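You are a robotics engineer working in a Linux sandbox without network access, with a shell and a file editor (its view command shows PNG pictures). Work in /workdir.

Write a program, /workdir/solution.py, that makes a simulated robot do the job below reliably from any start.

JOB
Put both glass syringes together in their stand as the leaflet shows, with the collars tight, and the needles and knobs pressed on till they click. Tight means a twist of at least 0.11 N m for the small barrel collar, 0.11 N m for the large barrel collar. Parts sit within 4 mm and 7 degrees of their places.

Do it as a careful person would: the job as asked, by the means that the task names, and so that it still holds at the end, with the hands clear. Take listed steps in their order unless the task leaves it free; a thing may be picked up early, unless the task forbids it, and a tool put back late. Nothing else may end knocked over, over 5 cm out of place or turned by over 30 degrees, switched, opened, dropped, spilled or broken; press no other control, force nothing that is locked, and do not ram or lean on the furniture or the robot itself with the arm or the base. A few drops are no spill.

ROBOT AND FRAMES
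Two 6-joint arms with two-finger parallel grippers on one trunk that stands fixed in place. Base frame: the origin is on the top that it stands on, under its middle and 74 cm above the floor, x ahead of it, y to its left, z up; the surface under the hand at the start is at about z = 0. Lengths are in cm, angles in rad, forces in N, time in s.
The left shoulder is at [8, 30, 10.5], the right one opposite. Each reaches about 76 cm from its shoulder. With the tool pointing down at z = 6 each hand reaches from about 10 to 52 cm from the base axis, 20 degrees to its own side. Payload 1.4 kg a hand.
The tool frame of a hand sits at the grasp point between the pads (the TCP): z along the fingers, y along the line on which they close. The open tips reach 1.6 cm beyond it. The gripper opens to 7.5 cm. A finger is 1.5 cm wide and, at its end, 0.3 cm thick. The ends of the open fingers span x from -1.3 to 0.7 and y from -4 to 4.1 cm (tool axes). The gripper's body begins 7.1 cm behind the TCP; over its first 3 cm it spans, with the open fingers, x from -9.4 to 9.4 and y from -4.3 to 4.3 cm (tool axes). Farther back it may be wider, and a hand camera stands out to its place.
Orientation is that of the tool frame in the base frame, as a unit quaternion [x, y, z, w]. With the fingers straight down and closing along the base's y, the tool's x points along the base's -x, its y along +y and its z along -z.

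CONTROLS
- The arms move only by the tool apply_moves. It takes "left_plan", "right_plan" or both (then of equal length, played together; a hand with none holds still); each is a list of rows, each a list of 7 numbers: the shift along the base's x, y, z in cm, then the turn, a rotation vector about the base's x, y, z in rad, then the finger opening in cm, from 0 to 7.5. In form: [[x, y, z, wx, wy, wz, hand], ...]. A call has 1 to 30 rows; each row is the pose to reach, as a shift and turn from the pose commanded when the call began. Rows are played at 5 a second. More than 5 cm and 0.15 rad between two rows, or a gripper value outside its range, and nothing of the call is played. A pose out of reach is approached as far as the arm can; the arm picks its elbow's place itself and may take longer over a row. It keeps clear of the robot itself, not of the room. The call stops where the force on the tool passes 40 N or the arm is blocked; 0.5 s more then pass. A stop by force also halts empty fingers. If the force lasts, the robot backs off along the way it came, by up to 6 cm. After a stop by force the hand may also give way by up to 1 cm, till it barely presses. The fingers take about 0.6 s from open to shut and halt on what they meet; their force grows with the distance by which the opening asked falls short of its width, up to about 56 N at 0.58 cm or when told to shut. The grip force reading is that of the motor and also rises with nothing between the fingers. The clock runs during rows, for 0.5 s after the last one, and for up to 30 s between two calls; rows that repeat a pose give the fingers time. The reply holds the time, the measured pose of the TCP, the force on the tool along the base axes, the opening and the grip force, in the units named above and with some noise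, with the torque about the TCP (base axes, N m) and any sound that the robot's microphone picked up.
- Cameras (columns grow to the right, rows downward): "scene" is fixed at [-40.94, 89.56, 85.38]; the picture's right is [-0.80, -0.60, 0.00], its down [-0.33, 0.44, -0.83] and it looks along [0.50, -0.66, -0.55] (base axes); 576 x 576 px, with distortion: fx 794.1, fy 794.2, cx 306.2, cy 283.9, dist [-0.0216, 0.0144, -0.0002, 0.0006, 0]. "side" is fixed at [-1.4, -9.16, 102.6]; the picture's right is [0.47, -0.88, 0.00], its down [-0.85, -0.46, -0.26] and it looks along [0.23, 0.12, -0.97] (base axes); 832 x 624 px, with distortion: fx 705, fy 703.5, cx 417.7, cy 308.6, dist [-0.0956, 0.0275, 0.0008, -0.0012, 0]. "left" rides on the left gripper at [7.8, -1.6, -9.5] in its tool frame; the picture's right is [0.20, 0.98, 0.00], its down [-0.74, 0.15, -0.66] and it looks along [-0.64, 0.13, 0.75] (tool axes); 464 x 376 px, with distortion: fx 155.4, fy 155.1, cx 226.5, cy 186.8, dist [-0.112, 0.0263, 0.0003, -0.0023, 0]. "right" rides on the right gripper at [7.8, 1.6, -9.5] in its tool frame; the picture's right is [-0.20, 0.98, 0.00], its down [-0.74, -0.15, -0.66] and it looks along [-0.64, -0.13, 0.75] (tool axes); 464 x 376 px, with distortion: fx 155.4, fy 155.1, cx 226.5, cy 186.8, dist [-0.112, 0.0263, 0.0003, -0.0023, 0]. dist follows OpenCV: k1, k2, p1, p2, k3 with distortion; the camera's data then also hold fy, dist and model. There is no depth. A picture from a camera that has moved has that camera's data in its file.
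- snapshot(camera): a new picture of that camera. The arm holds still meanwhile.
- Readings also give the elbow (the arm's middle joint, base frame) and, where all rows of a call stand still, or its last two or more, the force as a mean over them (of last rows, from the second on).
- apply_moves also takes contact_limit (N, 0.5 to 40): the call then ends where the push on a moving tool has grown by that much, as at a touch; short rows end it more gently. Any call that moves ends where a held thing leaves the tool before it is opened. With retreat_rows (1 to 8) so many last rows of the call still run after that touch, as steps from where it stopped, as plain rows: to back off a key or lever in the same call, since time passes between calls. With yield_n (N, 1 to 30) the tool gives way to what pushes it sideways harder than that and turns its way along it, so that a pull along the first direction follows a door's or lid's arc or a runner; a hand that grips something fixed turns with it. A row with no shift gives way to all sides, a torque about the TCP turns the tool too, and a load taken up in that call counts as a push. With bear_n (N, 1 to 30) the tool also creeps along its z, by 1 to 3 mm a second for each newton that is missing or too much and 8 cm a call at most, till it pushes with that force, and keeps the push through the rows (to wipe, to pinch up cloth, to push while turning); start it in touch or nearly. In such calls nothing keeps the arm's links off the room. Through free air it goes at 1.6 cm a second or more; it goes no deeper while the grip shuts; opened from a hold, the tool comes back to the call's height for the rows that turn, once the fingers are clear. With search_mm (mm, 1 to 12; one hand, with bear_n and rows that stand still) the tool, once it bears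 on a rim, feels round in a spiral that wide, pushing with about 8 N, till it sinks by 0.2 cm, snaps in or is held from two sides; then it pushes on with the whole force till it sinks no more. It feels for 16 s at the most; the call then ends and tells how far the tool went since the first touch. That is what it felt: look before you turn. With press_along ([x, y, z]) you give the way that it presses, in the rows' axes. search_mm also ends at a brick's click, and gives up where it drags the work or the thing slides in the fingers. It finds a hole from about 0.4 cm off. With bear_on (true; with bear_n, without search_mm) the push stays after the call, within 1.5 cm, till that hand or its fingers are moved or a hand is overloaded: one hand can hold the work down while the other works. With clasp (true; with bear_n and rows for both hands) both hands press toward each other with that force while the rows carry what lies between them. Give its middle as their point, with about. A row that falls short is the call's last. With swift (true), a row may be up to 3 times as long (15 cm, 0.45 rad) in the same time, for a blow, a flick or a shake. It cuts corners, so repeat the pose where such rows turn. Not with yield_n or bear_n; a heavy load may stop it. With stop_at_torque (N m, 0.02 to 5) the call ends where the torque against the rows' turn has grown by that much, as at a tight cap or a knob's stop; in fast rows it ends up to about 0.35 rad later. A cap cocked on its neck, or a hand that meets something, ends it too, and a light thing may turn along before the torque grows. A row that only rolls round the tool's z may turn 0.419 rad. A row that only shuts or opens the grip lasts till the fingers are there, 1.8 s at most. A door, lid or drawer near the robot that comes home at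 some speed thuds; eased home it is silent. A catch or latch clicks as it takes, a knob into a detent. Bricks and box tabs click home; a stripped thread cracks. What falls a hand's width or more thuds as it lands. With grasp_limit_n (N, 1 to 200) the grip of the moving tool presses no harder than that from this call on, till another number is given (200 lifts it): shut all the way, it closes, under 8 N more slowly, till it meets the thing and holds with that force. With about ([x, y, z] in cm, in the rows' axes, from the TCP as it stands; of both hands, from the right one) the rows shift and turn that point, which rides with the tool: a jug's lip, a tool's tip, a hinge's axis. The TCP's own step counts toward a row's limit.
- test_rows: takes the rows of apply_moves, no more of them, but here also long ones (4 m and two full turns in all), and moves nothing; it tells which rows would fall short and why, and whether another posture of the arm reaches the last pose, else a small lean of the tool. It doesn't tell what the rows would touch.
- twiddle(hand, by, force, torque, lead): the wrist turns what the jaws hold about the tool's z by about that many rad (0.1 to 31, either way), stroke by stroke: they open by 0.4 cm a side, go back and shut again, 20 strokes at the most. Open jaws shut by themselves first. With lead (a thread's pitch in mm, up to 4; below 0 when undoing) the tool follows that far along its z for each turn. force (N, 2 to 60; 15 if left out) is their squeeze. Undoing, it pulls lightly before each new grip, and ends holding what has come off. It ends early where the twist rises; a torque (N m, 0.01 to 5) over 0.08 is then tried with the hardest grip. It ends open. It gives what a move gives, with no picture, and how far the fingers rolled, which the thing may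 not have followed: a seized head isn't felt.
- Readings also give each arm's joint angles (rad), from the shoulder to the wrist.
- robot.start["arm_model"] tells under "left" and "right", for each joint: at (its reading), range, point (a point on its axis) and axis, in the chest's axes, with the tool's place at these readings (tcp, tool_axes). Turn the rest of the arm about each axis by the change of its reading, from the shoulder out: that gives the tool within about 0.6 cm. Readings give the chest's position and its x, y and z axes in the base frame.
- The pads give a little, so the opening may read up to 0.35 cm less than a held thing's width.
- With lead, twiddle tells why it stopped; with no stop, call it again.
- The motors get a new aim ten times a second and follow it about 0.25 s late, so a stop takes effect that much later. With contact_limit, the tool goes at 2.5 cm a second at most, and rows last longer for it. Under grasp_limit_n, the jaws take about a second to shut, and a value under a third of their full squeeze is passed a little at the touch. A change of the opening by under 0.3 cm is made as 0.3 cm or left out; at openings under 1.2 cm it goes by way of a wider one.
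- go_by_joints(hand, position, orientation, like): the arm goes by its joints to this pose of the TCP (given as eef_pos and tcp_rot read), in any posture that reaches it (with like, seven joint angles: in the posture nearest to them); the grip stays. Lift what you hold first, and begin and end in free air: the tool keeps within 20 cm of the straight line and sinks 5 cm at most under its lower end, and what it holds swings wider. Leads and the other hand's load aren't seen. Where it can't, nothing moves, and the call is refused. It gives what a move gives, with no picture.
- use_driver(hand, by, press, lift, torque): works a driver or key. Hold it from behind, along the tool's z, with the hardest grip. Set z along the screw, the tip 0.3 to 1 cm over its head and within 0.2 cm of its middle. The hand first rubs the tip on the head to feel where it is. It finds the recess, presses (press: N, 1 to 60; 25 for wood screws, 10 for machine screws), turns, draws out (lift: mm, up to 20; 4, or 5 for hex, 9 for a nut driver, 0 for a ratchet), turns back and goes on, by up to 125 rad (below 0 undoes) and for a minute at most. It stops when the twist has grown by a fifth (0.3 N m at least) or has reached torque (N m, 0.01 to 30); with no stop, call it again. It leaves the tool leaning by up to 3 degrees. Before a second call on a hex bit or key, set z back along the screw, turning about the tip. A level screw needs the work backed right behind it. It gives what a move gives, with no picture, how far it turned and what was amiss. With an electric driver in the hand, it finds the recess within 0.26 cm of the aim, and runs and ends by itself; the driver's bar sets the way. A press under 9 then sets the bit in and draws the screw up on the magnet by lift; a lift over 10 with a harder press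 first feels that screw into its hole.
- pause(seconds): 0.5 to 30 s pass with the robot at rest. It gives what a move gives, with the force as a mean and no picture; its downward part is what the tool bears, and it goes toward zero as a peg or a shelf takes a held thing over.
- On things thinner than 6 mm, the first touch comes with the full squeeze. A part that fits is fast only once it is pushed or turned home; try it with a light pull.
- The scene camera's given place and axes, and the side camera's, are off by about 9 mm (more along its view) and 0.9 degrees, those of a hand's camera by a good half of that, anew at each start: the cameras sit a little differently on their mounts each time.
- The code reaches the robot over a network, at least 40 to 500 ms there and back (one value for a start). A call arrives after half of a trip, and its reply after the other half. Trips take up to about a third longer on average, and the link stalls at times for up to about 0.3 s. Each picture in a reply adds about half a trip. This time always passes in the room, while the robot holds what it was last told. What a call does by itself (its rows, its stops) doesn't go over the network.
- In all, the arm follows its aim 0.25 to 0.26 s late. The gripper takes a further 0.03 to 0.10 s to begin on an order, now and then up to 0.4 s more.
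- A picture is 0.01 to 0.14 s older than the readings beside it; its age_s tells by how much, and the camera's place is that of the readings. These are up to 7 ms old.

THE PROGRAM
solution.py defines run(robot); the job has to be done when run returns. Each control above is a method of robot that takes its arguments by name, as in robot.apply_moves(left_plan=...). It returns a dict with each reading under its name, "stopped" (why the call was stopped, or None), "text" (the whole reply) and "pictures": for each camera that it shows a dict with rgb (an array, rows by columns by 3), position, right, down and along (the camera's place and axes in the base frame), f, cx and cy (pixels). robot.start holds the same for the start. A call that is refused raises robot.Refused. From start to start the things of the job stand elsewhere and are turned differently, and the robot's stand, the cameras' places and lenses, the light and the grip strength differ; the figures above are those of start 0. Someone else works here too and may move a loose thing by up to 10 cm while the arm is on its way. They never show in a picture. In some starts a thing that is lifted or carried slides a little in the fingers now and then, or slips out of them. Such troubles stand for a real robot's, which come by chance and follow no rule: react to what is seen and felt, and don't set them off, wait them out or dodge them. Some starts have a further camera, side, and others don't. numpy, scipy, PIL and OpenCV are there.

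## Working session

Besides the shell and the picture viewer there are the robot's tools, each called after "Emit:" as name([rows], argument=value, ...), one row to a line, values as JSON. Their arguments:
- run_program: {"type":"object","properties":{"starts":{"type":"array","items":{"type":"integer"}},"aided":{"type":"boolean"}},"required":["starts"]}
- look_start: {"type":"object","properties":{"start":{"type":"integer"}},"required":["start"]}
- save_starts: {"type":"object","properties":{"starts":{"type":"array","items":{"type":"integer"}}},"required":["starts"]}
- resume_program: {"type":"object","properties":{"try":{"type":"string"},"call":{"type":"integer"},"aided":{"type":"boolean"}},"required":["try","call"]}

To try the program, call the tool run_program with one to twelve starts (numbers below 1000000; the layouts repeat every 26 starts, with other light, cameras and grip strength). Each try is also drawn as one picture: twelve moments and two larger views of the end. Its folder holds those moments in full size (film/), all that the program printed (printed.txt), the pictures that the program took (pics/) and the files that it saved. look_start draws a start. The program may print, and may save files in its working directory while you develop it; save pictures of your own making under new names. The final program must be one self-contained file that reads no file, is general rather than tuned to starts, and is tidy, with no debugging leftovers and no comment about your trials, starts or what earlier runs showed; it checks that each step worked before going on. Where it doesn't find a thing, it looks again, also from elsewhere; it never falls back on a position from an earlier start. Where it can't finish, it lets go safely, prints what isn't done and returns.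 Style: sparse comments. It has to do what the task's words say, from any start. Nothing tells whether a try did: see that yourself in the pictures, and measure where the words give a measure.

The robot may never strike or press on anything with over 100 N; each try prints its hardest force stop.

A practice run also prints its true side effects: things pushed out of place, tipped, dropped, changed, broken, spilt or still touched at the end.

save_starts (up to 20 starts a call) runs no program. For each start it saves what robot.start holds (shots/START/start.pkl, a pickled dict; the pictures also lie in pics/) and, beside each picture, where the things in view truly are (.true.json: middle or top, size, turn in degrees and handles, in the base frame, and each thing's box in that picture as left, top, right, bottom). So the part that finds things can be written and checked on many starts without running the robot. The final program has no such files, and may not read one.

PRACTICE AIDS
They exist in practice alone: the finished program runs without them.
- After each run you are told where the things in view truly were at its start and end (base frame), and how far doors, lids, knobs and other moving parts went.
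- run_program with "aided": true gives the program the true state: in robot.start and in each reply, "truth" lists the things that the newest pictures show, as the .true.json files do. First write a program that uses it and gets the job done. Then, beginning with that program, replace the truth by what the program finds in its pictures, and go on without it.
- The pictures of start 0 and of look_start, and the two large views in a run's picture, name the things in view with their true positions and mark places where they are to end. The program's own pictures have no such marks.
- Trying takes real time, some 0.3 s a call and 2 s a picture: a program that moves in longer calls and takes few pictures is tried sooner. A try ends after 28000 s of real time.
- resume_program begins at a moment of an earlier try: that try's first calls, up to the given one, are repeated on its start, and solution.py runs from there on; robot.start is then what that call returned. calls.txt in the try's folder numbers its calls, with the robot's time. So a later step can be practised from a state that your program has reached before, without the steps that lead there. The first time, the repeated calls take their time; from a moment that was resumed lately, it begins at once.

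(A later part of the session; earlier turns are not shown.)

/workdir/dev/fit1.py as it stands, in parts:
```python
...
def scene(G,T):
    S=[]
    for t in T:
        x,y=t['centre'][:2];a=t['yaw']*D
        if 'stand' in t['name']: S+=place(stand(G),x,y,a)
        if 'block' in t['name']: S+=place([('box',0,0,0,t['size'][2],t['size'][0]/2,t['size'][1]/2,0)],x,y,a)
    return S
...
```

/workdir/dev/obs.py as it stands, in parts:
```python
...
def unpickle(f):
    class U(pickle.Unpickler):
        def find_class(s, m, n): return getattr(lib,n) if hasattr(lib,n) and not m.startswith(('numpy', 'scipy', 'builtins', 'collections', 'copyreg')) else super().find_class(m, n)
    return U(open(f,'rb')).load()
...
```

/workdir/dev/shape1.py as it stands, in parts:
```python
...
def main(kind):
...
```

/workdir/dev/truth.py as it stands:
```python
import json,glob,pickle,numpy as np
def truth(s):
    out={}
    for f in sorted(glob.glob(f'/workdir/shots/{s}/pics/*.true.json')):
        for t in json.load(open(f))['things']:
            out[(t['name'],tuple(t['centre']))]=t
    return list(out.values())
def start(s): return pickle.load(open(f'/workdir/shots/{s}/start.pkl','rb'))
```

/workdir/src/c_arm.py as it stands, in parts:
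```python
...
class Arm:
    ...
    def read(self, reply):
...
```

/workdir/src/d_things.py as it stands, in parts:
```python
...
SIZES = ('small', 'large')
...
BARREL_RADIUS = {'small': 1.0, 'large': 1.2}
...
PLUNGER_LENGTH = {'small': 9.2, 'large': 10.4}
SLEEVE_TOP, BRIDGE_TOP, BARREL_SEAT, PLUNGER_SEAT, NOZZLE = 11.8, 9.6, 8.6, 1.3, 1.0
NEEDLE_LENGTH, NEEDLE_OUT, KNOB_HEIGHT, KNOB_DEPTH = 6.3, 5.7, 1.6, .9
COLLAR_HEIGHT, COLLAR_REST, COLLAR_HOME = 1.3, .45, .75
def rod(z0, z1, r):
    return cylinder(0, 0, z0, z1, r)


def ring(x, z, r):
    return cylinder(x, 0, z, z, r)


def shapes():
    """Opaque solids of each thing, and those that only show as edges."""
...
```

```bash
cd /workdir && cat src/h_hands.py
```

```text
# ---------------------------------------------------------------- picking up and putting in

Grasp = collections.namedtuple('Grasp', 'point depth tilts')
GRASPS = {'barrel': Grasp(vec(0, 0, .2), 3.0, (30, 36, 42, 50, 60)),
          'plunger': Grasp(vec(0, 0, .4), 2.5, (30, 36, 42, 50, 60)),
          'collar': Grasp(vec(.1, 0, .9), 1.08, (22, 27, 33, 40, 46)),
          'knob': Grasp(vec(.1, 0, .9), 1.25, (22, 27, 33, 40, 46))}
AWKWARD_TILTS = (22, 10, 0, -10, -18, -25, 33, 46)
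HEADINGS = np.arange(0, 360, 7.5) * DEG
# A place for a part's foot, the height it comes down from, what it may touch, how hard it presses, what hangs under it.
Station = collections.namedtuple('Station', 'foot lift soft force below', defaults=(0, 0))
# The point `tip` up a part's axis is to pass the point z, x of a holder.
Gate = collections.namedtuple('Gate', 'part tip holder z x', defaults=(0,))


def width(part):
    return .5 if part.kind == 'plunger' else 2 * part.opaque[0, 6]


def fits(arm, part):
    return -.28 < arm.width - width(part) < .1


def grip_height(part, tilt, spare=0.0):
    """Where on the part's axis the grasp point lies when the fingertips reach their depth under its top."""
    grasp = GRASPS[part.kind]
    tips = max(x * math.sin(tilt) + z * math.cos(tilt) for x, z in ((-.6, 1.6), (.45, 1.6), (.85, 1.2)))
    return part.height - grasp.depth + spare + tips + (aim(0, tilt) @ grasp.point)[2]


def hold_of(arm):
    """The hand's tilt against the held part, and how high on it the grasp point lies."""
    (p, R), (foot, axes) = arm.pose(), arm.held.frame()
    x, _, z = -axes[:, 2] @ R
    return math.atan2(x, z), (p + R @ GRASPS[arm.held.kind].point - foot) @ axes[:, 2]


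def heading_of(R):
    return math.atan2(-R[0, 1], R[1, 1])


class Hands(Eyes):
    def names(self, thing):
        return [t.name for t in self.scene.family(thing)]

    def rate(self, arm, part, tilt, height, station):
        """Best score and tool axes for holding the part at a station."""
        point, R = GRASPS[part.kind].point, aim(HEADINGS, tilt)
        p = station.foot + (height + vec(0, station.lift))[:, None, None] * UP - R @ point
        links = arm.reach(p, np.broadcast_to(R, p.shape + (3,)))
        load = np.array([(*(point + (z - height) * aim(0, tilt)[2]), part.solids[:, 6].max() if z > 0 else .4)
                         for z in np.arange(.5 - station.below, part.height)])
        gap = self.space(arm, station.soft, self.names(part), alone=True).gap(links, width(part) + 2, load).min(0)
        score = 1.5 * np.minimum(gap, 2) - arm.dislike(links).max(0)
        if station.force:
            pressing = np.nan_to_num(links[0] + arm.give(links[0], station.foot, station.force))
            score -= arm.dislike(pressing) + 4 * np.maximum(1.2 - own_gap(arm.hand, arm.to_motors(pressing)), 0)
        score[gap < .3] = -50
        return score.max(), R[score.argmax()]

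    def plan(self, part, stations, tilts=None):
        """Picks the hand, its grip height and its axes at each station; without tilts, for the grip that it has."""
        if tilts is None:
            grips = [(part.parent, *hold_of(part.parent), 0)]
        else:
            grips = [(arm, tilt, grip_height(part, tilt), .25 * rank) for arm in self.arms.values()
                     for rank, tilt in enumerate(vec(*tilts) * DEG)]
        best = -30, None
        for arm, tilt, height, cost in grips:
            scores, turns = zip(*[self.rate(arm, part, tilt, height, station) for station in stations])
            score = (min(scores) + np.mean(scores)) / 2 - cost
            if min(scores) > -30 and score > best[0]:
                best = score, (arm, height, turns)
        if best[1] is None:
            raise NoRoom('no hand has room to move the ' + part.name)
        note('plan', part.name, best[1][0].hand, best[0], [(math.asin(-R[2, 0]) / DEG, heading_of(R) / DEG) for R in best[1][2]])
        return best[1]

    def fetch(self, part, *stations):
        """Gets the part into a hand that can take it to the stations; returns the hand and its axes at each."""
        if isinstance(part.parent, Arm):
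            try:
                arm, _, turns = self.plan(part, stations)
                return arm, *turns
            except NoRoom:
                self.put_back(part.parent, *stations)
        try:
            arm, *turns = self.pick(part, stations, GRASPS[part.kind].tilts)
        except NoRoom:
            if part.parent:
                raise
            self.set_down(self.pick(part, (), AWKWARD_TILTS)[0], *stations)
            arm, *turns = self.pick(part, stations, GRASPS[part.kind].tilts)
        return arm, *turns

    def source(self, part):
        """The station at which a part is lifted out."""
        below = self.scene.overhang(part)
        if part.parent is None:
            return Station(part.point(0), 5, ['table'])
        top = part.parent.point(part.parent.height)[2]
        return Station(part.point(0), max(top - part.point(-below)[2] + 2, 4.5), self.names(part.root) + ['table'], 0, below)

    def glide(self, arm, goal, rises, within=.04):
        """Comes down to goal(0) by these heights over it, and corrects until the TCP is there."""
        rest = arm.push[2]
        for rise in list(rises) + [0] * 6:
            p, R = goal(rise)
            miss = p - arm.pose()[0]
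            if rise == 0 and norm(miss[:2]) < within and abs(miss[2]) < .1 and norm(log_rot(R @ arm.pose()[1].T)) < .008:
                break
            self.nudge(arm, p, R)
            if rest - arm.push[2] > 1.1:
                self.ease(arm, rest)
                raise Blocked('the %s hand met something' % arm.hand)
        miss = goal(0)[0] - arm.pose()[0]
        note('   glide miss', miss, log_rot(goal(0)[1] @ arm.pose()[1].T) / DEG, 'lag', rest - arm.push[2])
        if norm(miss) > .4:
            self.ease(arm, rest)
            raise Blocked('the %s hand does not get to its place' % arm.hand)

    def ease(self, arm, rest):
        """Takes back what the hand has been asked to go down beyond where it is."""
        self.nudge(arm, *arm.pose(), np.r_[0, 0, max(rest - arm.push[2], 0), 0, 0, 0])

    def close_on(self, arm, part):
        self.grip(arm, 0, 20)
        self.grip(arm, 0)
        note('   width', arm.width)
        return fits(arm, part)

    def pick(self, part, stations, tilts):
        grasp, source = GRASPS[part.kind], self.source(part)
        arm, height, (R, *turns) = self.plan(part, (source, *stations), tilts)

        def goal(rise):
            return part.point(height) + rise * UP - R @ grasp.point, R

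        self.grip(arm, width(part) + 2)
        self.make_way(arm, arm.reach(*goal(0))[None])
        self.travel(arm, arm.reach(*goal(min(source.lift, 6))))
        self.observe([arm], part)
        self.line(arm, *goal(grasp.depth + 1))
        self.observe([arm], part)
        self.glide(arm, goal, (1.8, .8, .3), .06)
        if not self.close_on(arm, part):
            twin = self.scene[OTHER[part.size] + ' ' + part.kind]
            if part.parent is twin.parent is None and fits(arm, twin):
                part.swap(twin)
            else:
                part.root.found = False
            self.let_go(arm, grasp.depth + 2)
            raise Trouble('the fingers did not close on the ' + part.name)
        self.take(arm, part, height)
        self.raise_part(arm, source.lift, source.lift - 1.5 if part.home else 0)
        return arm, *turns

    def take(self, arm, part, height):
        """Believes the part centred between the fingers."""
        (p, R), (foot, axes), grip = arm.pose(), part.frame(), part.point(height)
        part.home = part.parent
        if part.home:
            part.home_x, _, part.home_z = (foot - part.home.point(0)) @ part.home.frame()[1]
            self.jostle(part.home)
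        across = R[:, 1]
        up = unit(axes[:, 2] - across * (axes[:, 2] @ across))
        grip = grip - across * ((grip - p) @ across)
        part.put(arm, grip - height * up, np.c_[np.cross(across, up), across, up], vec(.08, .02, .06, .3 * DEG, 1.2 * DEG, 0), height)
        arm.held, arm.grip_width = part, arm.width
        self.weigh(arm)

    def jostle(self, thing):
        thing.root.wander(.17)

    def raise_part(self, arm, lift, careful):
        """Straight up, the first cm in small corrected steps."""
        p, R = arm.pose()
        for rise in np.arange(.4, careful, .7):
            self.nudge(arm, p + rise * UP, R)
        self.line(arm, p + lift * UP, R, pace=.9)

    def let_go(self, arm, rise, spare=1.6):
        arm.held, arm.load = None, NO_LOAD
        self.grip(arm, min(arm.width + spare, 7.5))
        p, R = arm.pose()
        self.nudge(arm, p + .6 * UP, R)
        self.line(arm, p + rise * UP, R)

    def withdraw(self, arm):
        """Opens empty fingers a little and takes the hand straight out into free air."""
        if not arm.held and arm.opening == 0:
            self.grip(arm, min(arm.width + 1.6, 7.5))
        p, R = arm.pose()
        level = R[2, 2] > -.45 and not arm.held
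        way = np.arange(14)[:, None] * (.15 * UP - R[:, 2] if level else UP)
        far = np.argmax(np.minimum(self.space(arm, alone=True).gap(arm.reach(p + way, R), leeway=0), 1.8))
        if far and level:
            self.line(arm, p + way[far], R)
        elif far:
            self.raise_part(arm, far, far - 1.5 if arm.held else 1)

    def through(self, arm, R, gate, aside=np.zeros(3)):
        """For a height over the gate: the TCP's pose, near the axes R, at which the held part stands upright there."""
        def goal(rise):
            p0, R0 = arm.pose()
            level = exp_rot(np.cross(R @ R0.T @ arm.held.frame()[1][:, 2], UP)) @ R
            place = gate.holder.point(gate.z, gate.x) + aside + rise * UP
            return place - level @ R0.T @ (gate.part.point(gate.tip) - p0), level
        return goal

    def present(self, arm, R, gate, depth, above=2.2):
        """Brings the held part over a gate, and the other hand to where it sees both from the side."""
        other, goal = self.arms[OTHER[arm.hand]], self.through(arm, R, gate)
        stroke = np.array([arm.reach(*goal(rise)) for rise in np.linspace(above, -depth, 4)])
        self.make_way(arm, stroke)
        self.travel(arm, arm.reach(*goal(above)))
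        self.watchers = [arm]
        self.observe(self.watchers, gate.holder)
        points = np.array([gate.holder.point(gate.z, gate.x), gate.part.point(gate.tip)])
        try:
            self.face(points, [other], [points[0] - arm.lens(arm.links)[0]], keep_clear=np.vstack(arm.spheres(stroke)))
            self.watchers = [other, arm]
        except Trouble as trouble:
            note('no side view:', trouble)
        self.observe(self.watchers, gate.holder)

    def lower(self, arm, goal, depth, step, strain):
        """Goes down from goal(0) by steps, until it is this deep or lags by strain cm. Returns how deep it got."""
        rest, got = arm.push[2], goal(0)[0][2] - arm.pose()[0][2]
        trace = []
        while got < depth - .03 and rest - arm.push[2] < strain:
            self.nudge(arm, *goal(-got - min(step, depth - got + .1)))
            got = goal(0)[0][2] - arm.pose()[0][2]
            trace.append('%.2f/%.2f(%.0f;%.2f)' % (got, rest - arm.push[2], arm.force[2], norm((goal(-got)[0] - arm.pose()[0])[:2])))
        note('   lower', *trace)
        if got < depth - .03:
            self.ease(arm, rest)
        return got

    def enter(self, arm, R, gate, depth):
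        """Passes a tip this deep through a gate; where it is stopped, looks again and tries a little aside."""
        rings = [(0, 0)] * 2 + [(r, a) for r in (.12, .24) for a in (0, 180, 90, 270)]
        for r, angle in rings:
            goal = self.through(arm, R, gate, r * rot(2, heading_of(R) + angle * DEG)[:, 0])
            try:
                self.glide(arm, lambda rise: goal(rise + .25), (.5,))
                if self.lower(arm, goal, depth, .2, .8) > depth - .15:
                    return goal
            except Blocked as trouble:
                note('   ', trouble)
            note('   stopped at the gate', r, angle)
            self.raise_part(arm, 1.2, 1)
            self.observe(self.watchers, gate.holder)
        raise Trouble('the %s does not go into the %s' % (gate.part.name, gate.holder.name))

    def put_in(self, arm, R, gate, rest):
        """Sinks the held part through the gate till its foot rests at that height of the holder, and lets go."""
        part, full = gate.part, gate.z - gate.tip - rest
        goal = self.enter(arm, R, gate, min(.5, full - .1))
        self.lower(arm, goal, full - .3, .5, 1.1)
        if abs(self.lower(arm, goal, full + .5, .25, .55) - full) > .35:
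            raise Trouble('the %s does not go home in the %s' % (part.name, gate.holder.name))
        part.seat(gate.holder, rest, gate.x, spread_of(.04, .08, 1), gate.tip + .6)
        self.jostle(gate.holder)
        self.let_go(arm, 5)

    def put_back(self, arm, *stations):
        """Returns the held part to its holder, or to a free place on the table."""
        part = arm.held
        if part.home is None:
            return self.set_down(arm, *stations)
        below = self.scene.overhang(part)
        lift = part.home.height - part.home_z + below + 2.2
        _, _, (R,) = self.plan(part, [Station(part.home.point(part.home_z, part.home_x), lift, self.names(part.home.root), 0, below)])
        self.return_to(arm, R, part.home, part.home_z, part.home_x)

    def return_to(self, arm, R, holder, z, x):
        """Puts the held barrel or plunger into a hole of a block or the stand."""
        part, *hanging = self.scene.family(arm.held)
        gate = Gate(part, NOZZLE * (part.kind == 'barrel'), holder, holder.height, x)
        if hanging:
            self.present(arm, R, Gate(hanging[0], 0, holder, holder.height, x), 9)
            self.enter(arm, R, Gate(hanging[0], 0, holder, BRIDGE_TOP, x), .6)
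        else:
            self.present(arm, R, gate, 2.2, 2 + gate.tip)
        self.put_in(arm, R, gate, z)

    def set_down(self, arm, *stations):
        """Stands the held part on a free spot from where a hand can take it to the stations."""
        part = arm.held
        solids = np.vstack([s for name, s in self.scene.solids().items() if name != 'table'] + [ROBOT_FEET])
        room = np.minimum(solid_gaps(TABLE_CELLS + UP, solids).min(1), 7) - .12 * norm(TABLE_CELLS - [30, 20 * SIDE[arm.hand], 0])
        for _ in range(20):
            spot = Station(TABLE_CELLS[room.argmax()], 5, ['table'])
            room[norm(TABLE_CELLS - spot.foot) < 6] = -99
            with contextlib.suppress(NoRoom):
                self.plan(part, (spot, *stations), GRASPS[part.kind].tilts)
                _, _, (R,) = self.plan(part, [spot])
                break
        else:
            raise NoRoom('no free spot for the ' + part.name)
        goal = self.through(arm, R, Gate(part, 0, Spot(spot.foot), 0))
        self.travel(arm, arm.reach(*goal(4)))
        self.observe([arm])
        self.line(arm, *goal(1.2))
        self.lower(arm, goal, 1, .25, .55)
        part.put(None, part.point(0) * [1, 1, 0], np.eye(3), spread_of(.2, 0, 0))
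        self.let_go(arm, 5)

    def press(self, arm, goal, tip, deepest):
        """Presses straight down ever harder till a click, and eases off. Tells if it clicked."""
        rest, drift, heard = arm.push.copy(), np.zeros(6), len(self.sounds)

        def bear(push):
            links, point = arm.links, arm.held.point(tip)
            arm.strain = joint_torques(arm.hand, links, point, push * UP)[1:5]
            p, R = goal(arm.pose()[0][2] - goal(0)[0][2])
            here = forward(arm.hand, arm.motors)
            drift[:] += .4 * row_between(here, arm.aimed(p, R))
            bent = row_between(here, forward(arm.hand, arm.motors + arm.give(links, point, push)))
            self.nudge(arm, p, R, rest + bent + drift - arm.push)
            miss = goal(0)[0] - arm.pose()[0]
            note('     press %d: %.2f (%.0f; %.2f; %.1f)' % (push, miss[2], arm.force[2], norm(miss[:2]), norm(log_rot(R @ arm.pose()[1].T)) / DEG))
            return norm(miss[:2]) < .6 and miss[2] < deepest

        def clicked():
            return any('snap' in sound or 'click' in sound for sound in self.sounds[heard:])

        try:
            for push in range(3, 34, 3):
                if not bear(push) or clicked():
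                    break
            bear(push / 2)
            bear(0)
        except Dropped:
            raise
        except Trouble as trouble:
            note('   press ended:', trouble)
            self.ease(arm, rest[2])
        finally:
            arm.strain = np.zeros(4)
        return clicked()

    def click_on(self, arm, R, gate, depth):
        """Presses the held part on to a push fit, at most three times."""
        for _ in range(3):
            goal = self.through(arm, R, gate)
            try:
                self.glide(arm, lambda rise: goal(rise + .25), (.5,))
                self.lower(arm, goal, depth + .3, .2, .5)
                if self.press(arm, goal, gate.tip, depth + .8):
                    return
            except Blocked as trouble:
                note('   ', trouble)
            self.raise_part(arm, depth + 1.2, 2)
            self.observe(self.watchers, gate.holder)
        raise Trouble('the %s did not click on to the %s' % (gate.part.name, gate.holder.name))
```

```bash
cd /workdir && cat src/h_screw.py dev/obs.py dev/rel1.py dev/shape1.py dev/lib.py
```

```text
# ---------------------------------------------------------------- screwing with two hands

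HOLD_POINT, HOLD_HEIGHT, PITCH = vec(0, 0, .85), 4.45, .15
HOME_TWIST, SLIP_TWIST = .21, .13
Screwing = collections.namedtuple('Screwing', 'holder hold turner tilt first last')


def hold_pose(barrel, R, back=0.0):
    return barrel.point(HOLD_HEIGHT) - R @ (HOLD_POINT + back * UP) + .25 * max(back - 2, 0) * UP, R


def turn_pose(collar, heading, tilt, rise=0.0):
    R = aim(heading, tilt)
    return collar.point(grip_height(collar, tilt, .15)) + rise * UP - R @ GRASPS['collar'].point, R


class Wrists(Hands):
    def plan_screwing(self, barrel, collar):
        """Picks the hand that holds the barrel, and the longest stroke beside it for the hand that turns."""
        best, soft = (-30, None), self.names(barrel)
        for holder in self.arms.values():
            turner = self.arms[OTHER[holder.hand]]
            strokes, space = [], self.space(turner, soft, alone=True)
            for tilt in vec(35, 27, 43, 51) * DEG:
                links = np.array([turner.reach(*turn_pose(collar, HEADINGS, tilt, rise)) for rise in (-.3, 5)])
                gap = space.gap(links, width(collar) + 1.6, leeway=.06).min(0)
                strokes.append((tilt, gap > .5, turner.spheres(links[:, gap > .5], width(collar) + .9),
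                                np.minimum(gap, 2) - turner.dislike(links).max(0) - abs(tilt - 35 * DEG)))
            space = self.space(holder, soft + ['stand'], alone=True)
            for tilt in vec(84, 92, 76, 68) * DEG:
                R = aim(HEADINGS, tilt)
                links = np.array([holder.reach(*hold_pose(barrel, R, back)) for back in (0, 2.5, 5)])
                gap = space.gap(links, width(barrel) + 1.8, leeway=.05).min(0)
                ease = np.minimum(gap, 2) - holder.dislike(links).max(0) - abs(tilt - 84 * DEG)
                for i, (turn_tilt, free, spheres, turn_ease) in itertools.product(np.flatnonzero(gap > .5), strokes):
                    clear = free.copy()
                    clear[free] = mutual_gap(spheres, holder.spheres(links[0, i], width(barrel))).min(0) > .25
                    for count in range(3, 11):
                        window = (np.arange(len(HEADINGS))[:, None] + np.arange(count + 1)) % len(HEADINGS)
                        score = np.where(clear[window].all(1), ease[i] + turn_ease[window].min(1) + 3 * math.log(count), -99)
                        if score.max() > best[0]:
                            last = HEADINGS[score.argmax()]
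                            best = score.max(), Screwing(holder, R[i], turner, turn_tilt, last + count * HEADINGS[1], last)
        if best[1] is None:
            raise Trouble('the hands have no room to turn the ' + collar.name)
        plan = best[1]
        note('plan screwing', plan.holder.hand, best[0], math.acos(-plan.hold[2, 2]) / DEG, heading_of(plan.hold) / DEG, vec(*plan[3:]) / DEG)
        return plan

    def hold_barrel(self, arm, barrel, R):
        self.grip(arm, width(barrel) + 1.8)
        self.make_way(arm, arm.reach(*hold_pose(barrel, R))[None])
        self.travel(arm, arm.reach(*hold_pose(barrel, R, 5)))
        self.observe([arm], barrel)
        self.line(arm, *hold_pose(barrel, R, 2.5))
        self.observe([arm], barrel)
        self.glide(arm, lambda back: hold_pose(barrel, R, back), (2, 1.2, .5), .06)
        if not self.close_on(arm, barrel):
            barrel.root.found = False
            raise Trouble('the fingers did not close on the ' + barrel.name)

    def stroke_left(self, plan):
        """The angle that the turning hand can still go clockwise."""
        return wrap(heading_of(plan.turner.pose()[1]) - plan.last)

    def swing(self, plan, collar, angle, pace, **options):
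        """Swings the turning hand clockwise about the collar's axis, following the thread while it grips."""
        turner, before, t = plan.turner, self.stroke_left(plan), np.linspace(0, 1, 13)[1:]
        p, R = turn_pose(collar, plan.last + before - t * angle, plan.tilt)
        sink = .1 * angle * t[:, None] * UP * (turner.opening == 0)
        stopped = self.follow(turner, turner.reach(p - sink, R), pace, **options)
        if stopped and 'torque' not in stopped:
            raise Trouble(stopped)
        if turner.opening == 0:
            collar.screwed += before - self.stroke_left(plan)
            collar.shift(np.clip(COLLAR_REST + PITCH * collar.screwed / (2 * math.pi), 0, COLLAR_HOME) * -1
                         + collar.parent.height - (collar.point(0) - collar.parent.point(0))[2])
        return stopped

    def regrip(self, plan, collar, heading):
        self.grip(plan.turner, width(collar) + .9)
        self.swing(plan, collar, wrap(plan.last + self.stroke_left(plan) - heading), 2)
        self.glide(plan.turner, lambda rise: turn_pose(collar, heading, plan.tilt, rise), (), .08)
        idle = plan.holder.torque[2]
        if not self.close_on(plan.turner, collar):
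            raise Trouble('the fingers did not close on the ' + collar.name)
        return idle

    def drive(self, plan, collar):
        """Turns the collar down by strokes, and creeps on where it resists till both wrists feel it home."""
        turner, holder = plan.turner, plan.holder
        idle, free, twists = [self.regrip(plan, collar, plan.first)], [0.0], None
        for _ in range(300):
            if collar.screwed > 7 * math.pi:
                break
            if self.stroke_left(plan) < 4 * DEG:
                idle.append(self.regrip(plan, collar, plan.first))
            if twists is None:
                if self.swing(plan, collar, self.stroke_left(plan), .9, stop_at_torque=.15):
                    twists = []
                else:
                    free.append(turner.torque[2])
                note('   stroke', collar.screwed / DEG, turner.torque[2], holder.torque[2], turner.force, holder.force, truly(collar))
                continue
            before, step = self.stroke_left(plan), -1.5 * DEG * UP
            self.play(turner, [np.r_[np.cross(step, turner.pose()[0] - collar.point(1)), step]] * 3)
            collar.screwed += before - self.stroke_left(plan)
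            twists.append((turner.torque[2] - np.median(free) + np.median(idle) - holder.torque[2]) / 2)
            note('     creep', collar.screwed / DEG, twists[-1], turner.torque[2], holder.torque[2], truly(collar))
            if len(twists) > 2 and np.mean(twists[-3:]) > HOME_TWIST or len(twists) > 30 and np.mean(twists[-10:]) > SLIP_TWIST:
                return
            if len(twists) > 40 or len(twists) > 7 and np.mean(twists[-6:]) < .04:
                twists = None
        raise Trouble('the %s does not get tight' % collar.name)

    def screw(self, barrel, collar):
        plan = self.plan_screwing(barrel, collar)
        turner, holder = plan.turner, plan.holder

        def goal(rise):
            return turn_pose(collar, plan.first, plan.tilt, rise)

        self.hold_barrel(holder, barrel, plan.hold)
        self.grip(turner, width(collar) + 1.6)
        self.travel(turner, turner.reach(*goal(5)), may_ask=False)
        self.observe([turner], collar)
        self.line(turner, *goal(2))
        self.observe([turner], collar)
        self.glide(turner, goal, (1.2, .5), .1)
        self.drive(plan, collar)
        collar.fast = True
        self.let_go(turner, 5, 1)
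        self.withdraw(holder)
# rebuilds saved observations of the older runs
from lib import *
import lib
def unpickle(f):
    class U(pickle.Unpickler):
        def find_class(s, m, n): return getattr(lib,n) if hasattr(lib,n) and not m.startswith(('numpy', 'scipy', 'builtins', 'collections', 'copyreg')) else super().find_class(m, n)
    return U(open(f,'rb')).load()
def upgrade(job):
    for t in job.scene.things.values():
        t.oblong=t.opaque[0,6]==0
        for k,v in dict(home=None,home_x=0,home_z=0,screwed=0,fast=False).items():
            if not hasattr(t,k): setattr(t,k,v)
    return job
def old_obs(run,n,ckrun=None):
    job=upgrade(unpickle(sorted(glob.glob('/workdir/runs/%s/ck*.pkl'%(ckrun or run)))[0])[0]);o=pickle.load(open('/workdir/runs/%s/o%04d.pkl'%(run,n),'rb'))
    for h,a in job.arms.items(): a.motors,a.play,a.width=o['arms'][h];a.held=None
    job.belief.restore(o['prior'])
    for name,(par,turn,found) in o['things'].items():
        t=job.scene[name];t.turn,t.found=turn,found;t.parent=job.arms[par] if par in SIDE else par and job.scene[par]
        if par in SIDE: job.arms[par].held=t
    arm=job.arms[o['hand']];v=copy.copy(job.first[o['hand']]);v.__dict__.pop('colours',None)
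    v.arm,v.motors,v.play,v.width=arm,o['motors'],arm.play,arm.width;other=job.arms[OTHER[o['hand']]];v.other=other,other.motors,other.width
    v.rgb=o['rgb'];v.smooth=cv2.GaussianBlur(v.rgb.astype(np.float32),(0,0),.6);v.place();v.mask_robot()
    return job,v,o
def crops(run,n,name,z,half=32,sc=7,refit=True):
    job,views,T=unpickle('/workdir/runs/%s/o%04d.pkl'%(run,n));out=[]
    for v in views: v.smooth=cv2.GaussianBlur(v.rgb.astype(np.float32),(0,0),.6)
    if refit:
        job.fit_standing(views)
        for a in job.arms.values():
            if a.held: job.fit_held(views,a)
    for v in views:
        v.place();u=v.project(job.scene[name].point(z)[None])[0].astype(int)
        im=cv2.copyMakeBorder(v.rgb[...,::-1],90,90,90,90,0)[u[1]+90-half:u[1]+90+half,u[0]+90-half:u[0]+90+half]
        im=cv2.resize((255*(im/255.)**.6).astype(np.uint8),None,fx=sc,fy=sc,interpolation=cv2.INTER_CUBIC)
        for P,_ in job.scene.edges(v,[t for t in job.scene.known() if t.kind!='leaflet']):
            for w in v.project(P): cv2.circle(im,tuple(np.round(((w-u+half+.5)*sc-.5)*8).astype(int).tolist()),12,(0,0,255),-1,cv2.LINE_AA,3)
        out.append(np.ascontiguousarray(im[::-1,::-1]));print(n,v.arm.hand,'dist %.1f'%norm(job.scene[name].point(z)-v.eye),unit(job.scene[name].point(z)-v.eye))
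    return out
# relative error of held part against its target after the two-view observation
from obs import *
import lib,re
def true_of(T,thing):
    key={'collar':thing.size+' barrel collar','barrel':thing.size+' syringe barrel','plunger':thing.size+' syringe plunger','needle':'syringe needle','knob':'thumb knob'}.get(thing.kind,thing.name)
    T=[t for t in T if key in t['name']]
    return min(T,key=lambda t:norm(vec(*t['centre'])-thing.point(thing.height/2))) if T else None
def load(f):
    job,views,T=unpickle(f)
    for v in views: v.smooth=cv2.GaussianBlur(v.rgb.astype(np.float32),(0,0),.6)
    return job,views,T
def fit(job,views):
    job.fit_standing(views)
    for a in job.arms.values():
        if a.held: job.fit_held(views,a)
def cases(runs):
    for run in runs:
        F=sorted(glob.glob(run+'/o*.pkl'));last=None;state=[]
        for f in F:
            n=len(glob.glob(f[:-4]+'[lr].jpg'));state.append(n)
        for i in range(2,len(F)):
            if state[i]==2 and state[i-1]==1 and state[i-2]==1: yield F[i-2],F[i-1],F[i]
def evaluate(f0,f1,f2,tweak=None):
    job,views,T=load(f1);arm=views[0].arm;part=arm.held
    if part is None: return
    j0=unpickle(f0)[0];fresh=j0.arms[arm.hand].held is None
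    if tweak and fresh: tweak(job,arm,part)
    fit(job,views);saved=job.belief.save()
    job,views,T=load(f2);job.belief.restore(saved);arm=job.arms[arm.hand];part=arm.held
    if part is None: return
    job.belief.fade(job.arms[OTHER[arm.hand]].jitter,0,JITTER);fit(job,views)
    sc=job.scene;near=lambda names:min((sc[n] for n in names),key=lambda t:norm((t.point(0)-part.point(0))[:2]))
    if part.kind=='barrel':
        nd=sc[part.size+' needle'];target=nd if nd.parent is not part and norm((nd.point(0)-part.point(0))[:2])<2 else sc['stand']
    else: target=sc[part.size+(' barrel' if part.kind=='plunger' else ' plunger')]
    a,b=true_of(T,part),true_of(T,target)
    if not(a and b): return
    e=(part.point(part.height/2)-a['centre'])-(target.point(target.height/2)-b['centre'])
    H=rot(2,heading_of(arm.pose()[1]));ray=part.point(0)-views[0].eye
    return part.kind+'>'+target.kind,e@H,norm(ray),f2[-24:-4]
def report(tweak=None,runs=None,worst=2):
    out=collections.defaultdict(list)
    for c in cases(runs or sorted(glob.glob('/workdir/runs/029_*'))):
        r=evaluate(*c,tweak)
        if r: out[r[0]].append(r[1:])
    for k,v in sorted(out.items()):
        E=np.array([x[0] for x in v]);w=np.argsort(-norm(E[:,:2]))[:worst]
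        print('%-16s n %2d mean %s sd %s dist %.0f worst'%(k,len(E),E.mean(0),E.std(0),np.mean([x[1] for x in v])),[(v[i][2][-8:],str(E[i])) for i in w],flush=True)
if __name__=='__main__':
    if sys.argv[1]=='0': report()
    else:
        def tweak(job,arm,part): part.loosen(vec(.2,.03,.1,0,0,0),0)
        report(tweak)
from rel1 import *
import random
def barrel(s,p):
    R,H=BARREL_RADIUS[s]+p['dr'],BARREL_LENGTH[s]
    return ([rod(H-p['band'],H,R),rod(p['cup0'],p['cup1'],R),rod(0,p['cup0'],p['noz'])],[rod(p['cup1'],H-p['band'],R+p['dg']),ring(0,H,R-p['wall']),ring(0,p['cup1'],R-p['wall2'])])
def knob(s,p): return ([rod(p['z'],1.6,p['R']),rod(0,p['z'],p['r'])],[])
def needle(s,p): return ([rod(p['z'],6.3,p['R'])],[rod(0,p['z'],p['r']),ring(0,6.3,p['h'])])
def collar(s,p): return ([rod(0,1.3,BARREL_RADIUS[s]+p['R'])],[ring(0,1.3,p['h'])])
def plunger(s,p): return ([rod(0,p['z'],BARREL_RADIUS[s]-p['R']),rod(p['z'],PLUNGER_LENGTH[s],p['r'])],[])
P0=dict(barrel=dict(cup1=1.8,band=1.2,cup0=1.,noz=.22,wall=.2,wall2=.2,dr=0,dg=0),knob=dict(z=.7,R=1.2,r=.5),needle=dict(z=5.5,R=.4,r=.3,h=.2),collar=dict(R=.4,h=.35),plunger=dict(z=1.2,R=.25,r=.25))
def reshape(t,shape): t.opaque,t.solids=np.array(shape[0],float),np.array(shape[0]+shape[1],float)
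def main(kind):
    make=globals()[kind];p=dict(P0[kind]);F=sorted(glob.glob('/workdir/runs/029_*/o*.pkl'));random.Random(1).shuffle(F);data=[]
    F.sort(key=lambda f:-len(glob.glob(f[:-4]+'[lr].jpg')))
    for f in F:
        if '_start52' in f or '_start71' in f: continue
        job,views,T=load(f)
        for s in SIZES: reshape(job.scene[s+' '+kind],make(s,p))
        c=[t for t in job.scene.known() if t.kind==kind and max(norm(t.point(t.height/2)-v.eye) for v in views)<25 and min(norm(t.point(t.height/2)-v.eye) for v in views)<17]
        if not c: continue
        for t in c:
            if isinstance(t.parent,Arm): t.loosen(spread_of(.2,.1,1))
        fit(job,views)
        for t in c: t.loosen(spread_of(.1,.1,.5),t.height/2)
        data.append((job,views,c,job.belief.save()))
        if len(data)>=45: break
    def score(p):
        S=[]
        for job,views,c,saved in data:
            job.belief.restore(saved)
            for t in c: reshape(t,make(t.size,p))
            for v in views: job.scene.fit(v,c)
            for v in views: S+=job.scene.support(v,c)
        return np.concatenate(S).mean()
    for k in p:
        d=vec(-.2,-.1,0,.1,.2)*(1 if k in('cup1','band','cup0','z') else .5);sc=[score({**p,k:p[k]+x}) for x in d];a=np.polyfit(d,sc,2);i=int(np.argmax(sc))
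        j=min(max(i,1),3);a=np.polyfit(d[j-1:j+2],sc[j-1:j+2],2);best=np.clip(-a[1]/2/a[0],d[0],d[-1]) if a[0]<0 else d[i]
        print(kind,k,'%.2f -> %.3f'%(p[k],p[k]+best),(np.array(sc)*100).round(1),len(data),flush=True);p[k]+=best
for kind in sys.argv[1:]: main(kind)
import sys,pickle,time,glob,os;sys.path.insert(0,'/workdir/dev')
for f in sorted(glob.glob('/workdir/src/*.py')): exec(compile(open(f).read(),f,'exec'))
from mont import mont
from truth import truth
np.set_printoptions(precision=2,suppress=True,linewidth=200)
def remake(arms,v):
    a,o=arms[v['hand']],arms[OTHER[v['hand']]];a.motors,a.play,a.width=v['motors'],v['play'],v['width'];o.motors,o.play,o.width=v['other']
    return View(v['picture'],a,o)
def load_survey(run):
    start,V=pickle.load(open('/workdir/runs/%s/survey.pkl'%run,'rb'));b=Belief();arms={h:Arm(h,b,start) for h in SIDE}
    return b,arms,[remake(arms,v) for v in V],start
def show(v,P=(),sc=2,gam=.8,col=(0,0,255),im=None):
    if im is None: im=cv2.resize((255*(v.rgb[...,::-1]/255.)**gam).astype(np.uint8),None,fx=sc,fy=sc,interpolation=cv2.INTER_CUBIC)
    if len(P):
      for u in v.project(np.array(P)):
        if abs(u).max()<2000: cv2.circle(im,tuple(np.round(((u+.5)*sc-.5)*8).astype(int).tolist()),6,col,-1,cv2.LINE_AA,3)
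    return im
```

```bash
cd /workdir/dev && python3 - <<'E'
import re
s=open('shape1.py').read()
s=s.replace("P0=dict(barrel=dict(cup1=1.8,band=1.2,cup0=1.,noz=.22,wall=.2,wall2=.2,dr=0,dg=0),knob=dict(z=.7,R=1.2,r=.5),needle=dict(z=5.5,R=.4,r=.3,h=.2),collar=dict(R=.4,h=.35),plunger=dict(z=1.2,R=.25,r=.25))",
"P0=dict(barrel=dict(cup1=1.72,band=1.25,cup0=1.03,noz=.18,wall=.18,wall2=.1,dr=-.04,dg=-.02),knob=dict(z=.64,R=1.17,r=.62),needle=dict(z=5.5,R=.32,r=.28,h=.15),collar=dict(R=.4,h=.35),plunger=dict(z=1.13,R=.25,r=.27))")
s=s.replace("for kind in sys.argv[1:]: main(kind)","if __name__=='__main__':\n    for kind in sys.argv[1:]: main(kind)")
open('shape1.py','w').write(s)
E
export OMP_NUM_THREADS=1; (timeout 550 python3 shape1.py knob > /tmp/k.txt 2>&1 &) ; timeout 550 python3 shape1.py needle; cat /tmp/k.txt
```

```text
needle z 5.50 -> 5.496 [58.7 60.  60.6 59.9 59.8] 45
needle R 0.32 -> 0.305 [59.2 60.2 60.6 59.  57.5] 45
needle r 0.28 -> 0.277 [59.4 58.7 60.5 58.2 52.1] 45
needle h 0.15 -> 0.097 [60.5 60.6 60.5 60.1 59.9] 45
knob z 0.64 -> 0.610 [68.2 71.2 72.  68.5 63.9] 45
knob R 1.17 -> 1.166 [67.2 71.3 72.3 70.9 65.7] 45
knob r 0.62 -> 0.630 [70.3 71.4 72.3 71.9 70.2] 45
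```

```bash
cd /workdir && ls start0/pics shots 2>/dev/null | head -20; grep -n "present\|lower\|press\|DONE\|plan " runs/029_start53/log.txt | sed -n 1,200p | cut -c1-220 | tail -70
```

```text
shots:
0
1
10
11
12
13
14
15
16
17
18
19
2
20
21
22
23
24
25
79:[190 302s]      press 12: 0.37 (8; 0.26; 0.7)
80:[191 303s]      press 6: 0.49 (6; 0.08; 0.4)
81:[192 305s]      press 0: 0.54 (1; 0.12; 0.3)
85:[201 312s] === DONE fit needle (small)
86:[201 312s] plan small barrel right 2.26 [[32.21 45.00]]
93:[214 333s]    lower -0.03/-0.06(1;0.02) 0.15/-0.04(0;0.11) 0.32/-0.02(2;0.06) 0.50/-0.00(-3;0.13) 0.67/0.02(-2;0.09)
95:[222 341s]    lower -0.16/0.16(2;0.06) 0.06/0.14(0;0.07) 0.23/0.17(0;0.05) 0.40/0.20(1;0.07) 0.56/0.24(0;0.06)
96:[225 344s]    lower 1.12/-0.06(1;0.08) 1.48/0.07(0;0.07) 2.01/0.03(2;0.06)
97:[229 348s]    lower 2.09/0.16(0;0.05) 2.18/0.30(-3;0.07) 2.19/0.54(-2;0.06) 2.19/0.78(2;0.05)
99:[234 352s] === DONE seat barrel (small)
100:[234 352s] plan large barrel right 1.60 [[30.00 30.00] [30.00 75.00] [30.00 30.00]]
111:[267 393s]    lower -0.05/-0.03(1;0.10) 0.04/0.08(-1;0.07) 0.10/0.21(-1;0.12) 0.12/0.38(2;0.12) 0.18/0.51(0;0.13)
112:[269 395s]      press 3: 0.13 (3; 0.03; 0.1)
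113:[270 396s]      press 6: 0.18 (6; 0.06; 0.2)
115:[271 398s]      press 9: 0.47 (10; 0.13; 0.3)
116:[272 399s]      press 4: 0.51 (4; 0.06; 0.1)
117:[273 400s]      press 0: 0.59 (1; 0.07; 0.3)
121:[282 408s] === DONE fit needle (large)
122:[282 408s] plan large barrel right 2.71 [[31.50 30.00]]
129:[293 425s]    lower -0.01/0.01(1;0.09) 0.19/0.01(0;0.11) 0.54/-0.13(0;0.04) 0.64/-0.06(0;0.09)
131:[306 438s]    lower -0.22/0.14(2;0.13) 0.08/0.05(0;0.05) 0.17/0.15(1;0.07) 0.19/0.32(-0;0.03) 0.35/0.36(-3;0.07) 0.54/0.36(2;0.01)
132:[309 441s]    lower 1.18/-0.13(1;0.06) 1.74/-0.19(0;0.06) 1.99/-0.17(2;0.05)
133:[312 443s]    lower 2.12/0.11(4;0.07) 2.13/0.34(1;0.05) 2.13/0.58(5;0.03)
135:[317 448s] === DONE seat barrel (large)
136:[317 448s] plan small plunger right 2.73 [[36.00 -7.50] [36.00 30.00]]
147:[345 482s]    lower -0.21/0.16(4;0.04) -0.01/0.16(0;0.04) 0.06/0.29(2;0.10) 0.51/0.05(-2;0.02)
148:[356 492s]    lower 0.96/0.05(2;0.03) 1.36/0.14(1;0.05) 1.80/0.20(2;0.04) 2.48/0.03(1;0.08) 2.87/0.14(-0;0.05) 3.40/0.10(1;0.07) 3.86/0.15(1;0.09) 4.33/0.18(1;0.05) 4.88/0.12(-2;0.07) 5.29/0.21(0;0.01) 5.81/0.19(1;0.
149:[360 496s]    lower 5.99/0.07(0;0.02) 6.12/0.19(0;0.04) 6.15/0.40(2;0.01) 6.15/0.63(0;0.04)
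151:[365 500s] === DONE fit plunger (small)
152:[365 500s] plan large plunger right 2.62 [[36.00 -22.50] [36.00 30.00]]
163:[401 544s]    lower -0.26/0.13(1;0.07) 0.07/0.00(-2;0.06) 0.30/-0.02(0;0.10) 0.41/0.06(-0;0.10) 0.60/0.06(0;0.08)
164:[414 556s]    lower 1.24/-0.14(2;0.06) 1.71/-0.12(1;0.02) 2.20/-0.10(-4;0.02) 2.78/-0.17(1;0.07) 3.22/-0.11(1;0.07) 3.59/0.01(1;0.04) 4.28/-0.17(0;0.09) 4.74/-0.13(2;0.04) 5.27/-0.16(1;0.09) 5.76/-0.16(2;0.06) 6.11/-
165:[418 559s]    lower 7.28/0.08(-0;0.05) 7.30/0.28(2;0.11) 7.31/0.51(4;0.10) 7.28/0.78(4;0.04)
167:[423 564s] === DONE fit plunger (large)
168:[423 564s] plan small collar right 2.33 [[33.00 -15.00] [33.00 37.50]]
179:[450 597s]    lower -0.04/-0.18(2;0.04) 0.13/-0.13(1;0.07) 0.39/-0.19(2;0.06) 0.70/-0.30(0;0.12)
181:[458 604s]    lower -0.17/0.17(-3;0.07) -0.13/0.33(-2;0.04) 0.07/0.33(1;0.02) 0.35/0.26(1;0.02)
182:[458 604s]    lower
183:[462 608s]    lower 0.50/0.10(2;0.08) 0.52/0.32(3;0.07) 0.54/0.55(3;0.06) 0.54/0.78(4;0.05)
185:[467 613s] === DONE place collar (small)
186:[467 613s] plan large collar right 2.50 [[27.00 7.50] [27.00 30.00]]
197:[498 650s]    lower -0.24/0.15(2;0.10) 0.04/0.06(1;0.02) 0.20/0.11(-1;0.02) 0.46/0.06(-2;0.07) 0.57/0.15(0;0.06)
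199:[505 656s]    lower -0.09/-0.02(1;0.04) 0.16/-0.06(-0;0.06) 0.31/-0.00(1;0.03) 0.50/-0.05(1;0.08)
200:[505 656s]    lower
201:[508 659s]    lower 0.51/0.24(3;0.05) 0.51/0.48(4;0.12) 0.51/0.71(3;0.10)
203:[513 663s] === DONE place collar (large)
204:[513 663s] plan screwing left 9.59 92.00 -82.50 [ 35.  427.5 352.5]
251:[616 870s] === DONE tighten collar (small)
252:[616 870s] plan screwing left 10.02 92.00 -82.50 [ 35.  427.5 352.5]
302:[721 1078s] === DONE tighten collar (large)
303:[721 1078s] plan small knob right 2.37 [[33.00 -60.00] [33.00 30.00]]
314:[753 1120s]    lower 0.06/0.09(1;0.09) 0.30/0.06(-2;0.07) 0.35/0.20(-2;0.04) 0.61/0.15(1;0.02) 0.72/0.22(3;0.04) 0.76/0.36(0;0.05) 0.75/0.57(2;0.01)
315:[755 1122s]      press 3: 0.68 (2; 0.10; 0.6)
316:[756 1124s]      press 6: 0.61 (4; 0.22; 0.6)
317:[757 1125s]      press 9: 0.58 (10; 0.29; 0.6)
318:[758 1126s]      press 12: 0.54 (11; 0.40; 0.6)
320:[759 1127s]      press 15: 0.55 (15; 0.42; 0.8)
321:[760 1128s]      press 7: 0.73 (8; 0.27; 0.5)
322:[761 1130s]      press 0: 0.92 (-2; 0.22; 0.1)
324:[765 1134s] === DONE fit knob (small)
325:[765 1134s] plan large knob right 2.46 [[33.00 -22.50] [33.00 30.00]]
336:[795 1171s]    lower -0.14/0.06(0;0.09) -0.04/0.15(2;0.11) -0.04/0.33(1;0.07) 0.00/0.47(-0;0.07) -0.02/0.69(-0;0.18)
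337:[797 1173s]      press 3: 0.65 (4; 0.25; 1.2)
338:[798 1174s]      press 6: 0.58 (8; 0.20; 0.1)
339:[799 1176s]      press 9: 0.55 (8; 0.11; 0.4)
340:[800 1177s]      press 12: 0.50 (9; 0.10; 0.6)
342:[801 1178s]      press 15: 0.51 (15; 0.15; 0.5)
343:[802 1179s]      press 7: 0.71 (5; 0.04; 0.0)
344:[803 1181s]      press 0: 0.86 (3; 0.10; 0.1)
346:[807 1184s] === DONE fit knob (large)
```

```bash
cd /workdir && python3 - <<'E'
s=open('src/d_things.py').read()
old=s[s.index("    for s in SIZES:\n        out[s + ' barrel']"):s.index("    return out\n\n\nBOX_EDGES")]
new='''    for s in SIZES:
        r, band = R[s] - .04, H[s] - 1.25
        out[s + ' barrel'] = ([rod(band, H[s], r), rod(NOZZLE, 1.72, r), rod(0, NOZZLE, .18)],
                              [rod(1.72, band, r - .02), ring(0, H[s], r - .18), ring(0, 1.72, r - .1)])
        out[s + ' plunger'] = ([rod(0, 1.13, R[s] - .25), rod(1.13, PLUNGER_LENGTH[s], .27)], [])
        out[s + ' needle'] = ([rod(5.5, NEEDLE_LENGTH, .31)], [rod(0, 5.5, .28)])
        out[s + ' collar'] = ([rod(0, COLLAR_HEIGHT, R[s] + .4)], [ring(0, COLLAR_HEIGHT, .35)])
        out[s + ' knob'] = ([rod(.61, KNOB_HEIGHT, 1.17), rod(0, .61, .63)], [])
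'''
s=s.replace(old,new)
open('src/d_things.py','w').write(s)
s=open('src/h_hands.py').read()
s=s.replace("""    return .5 if part.kind == 'plunger' else 2 * part.opaque[0, 6]
""","""    barrel = 2 * BARREL_RADIUS[part.size]
    return {'barrel': barrel, 'plunger': .5, 'collar': barrel + .8, 'knob': 2.4}[part.kind]
""")
open('src/h_hands.py','w').write(s)
s=open('dev/rel1.py').read()
s=s.replace("""    job,views,T=unpickle(f)
""","""    job,views,T=unpickle(f)
    for name,shape in shapes().items():
        t=job.scene[name];t.opaque,t.solids=np.array(shape[0],float),np.array(shape[0]+shape[1],float)
""")
open('dev/rel1.py','w').write(s)
E
cd dev; export OMP_NUM_THREADS=1; (timeout 570 python3 rel1.py 1 > /tmp/k.txt 2>&1 &) ; time timeout 570 python3 rel1.py 0; sleep 5; cat /tmp/k.txt
```

```text
barrel>needle    n 24 mean [-0.01 -0.03  0.14] sd [0.05 0.06 0.04] dist 21 worst [('72/o0157', '[-0.1  -0.15  0.22]'), ('52/o0155', '[ 0.   -0.13  0.18]')]
barrel>stand     n 24 mean [ 0.07 -0.01  0.05] sd [0.04 0.06 0.04] dist 20 worst [('72/o0069', '[ 0.19 -0.11  0.08]'), ('73/o0112', '[0.16 0.   0.  ]')]
collar>plunger   n 22 mean [0.05 0.02 0.04] sd [0.05 0.07 0.05] dist 22 worst [('54/o0484', '[ 0.16  0.1  -0.06]'), ('61/o0449', '[ 0.1   0.15 -0.02]')]
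knob>plunger     n 21 mean [-0.04  0.01  0.09] sd [0.08 0.05 0.04] dist 21 worst [('52/o0776', '[-0.27 -0.05  0.18]'), ('57/o0805', '[-0.11  0.13  0.15]')]
plunger>barrel   n 21 mean [0.   0.   0.02] sd [0.05 0.05 0.04] dist 20 worst [('73/o0323', '[0.09 0.08 0.01]'), ('54/o0391', '[-0.09  0.06  0.01]')]
barrel>needle    n 24 mean [-0.01 -0.03  0.14] sd [0.06 0.05 0.04] dist 21 worst [('72/o0157', '[-0.12 -0.13  0.22]'), ('52/o0155', '[ 0.01 -0.14  0.18]')]
barrel>stand     n 24 mean [ 0.07 -0.01  0.06] sd [0.04 0.06 0.04] dist 20 worst [('72/o0069', '[ 0.14 -0.11  0.11]'), ('73/o0112', '[0.16 0.   0.01]')]
collar>plunger   n 22 mean [0.07 0.02 0.04] sd [0.06 0.06 0.05] dist 22 worst [('54/o0484', '[ 0.21  0.09 -0.09]'), ('69/o0445', '[ 0.17  0.03 -0.01]')]
knob>plunger     n 21 mean [0.01 0.01 0.08] sd [0.06 0.05 0.04] dist 21 worst [('73/o0756', '[0.18 0.04 0.12]'), ('58/o0866', '[0.07 0.09 0.04]')]
plunger>barrel   n 21 mean [0.01 0.   0.03] sd [0.05 0.05 0.04] dist 20 worst [('62/o0454', '[ 0.08 -0.08 -0.07]'), ('61/o0402', '[0.1  0.05 0.02]')]
real	1m4.919s
user	1m3.744s
sys	0m0.502s
```

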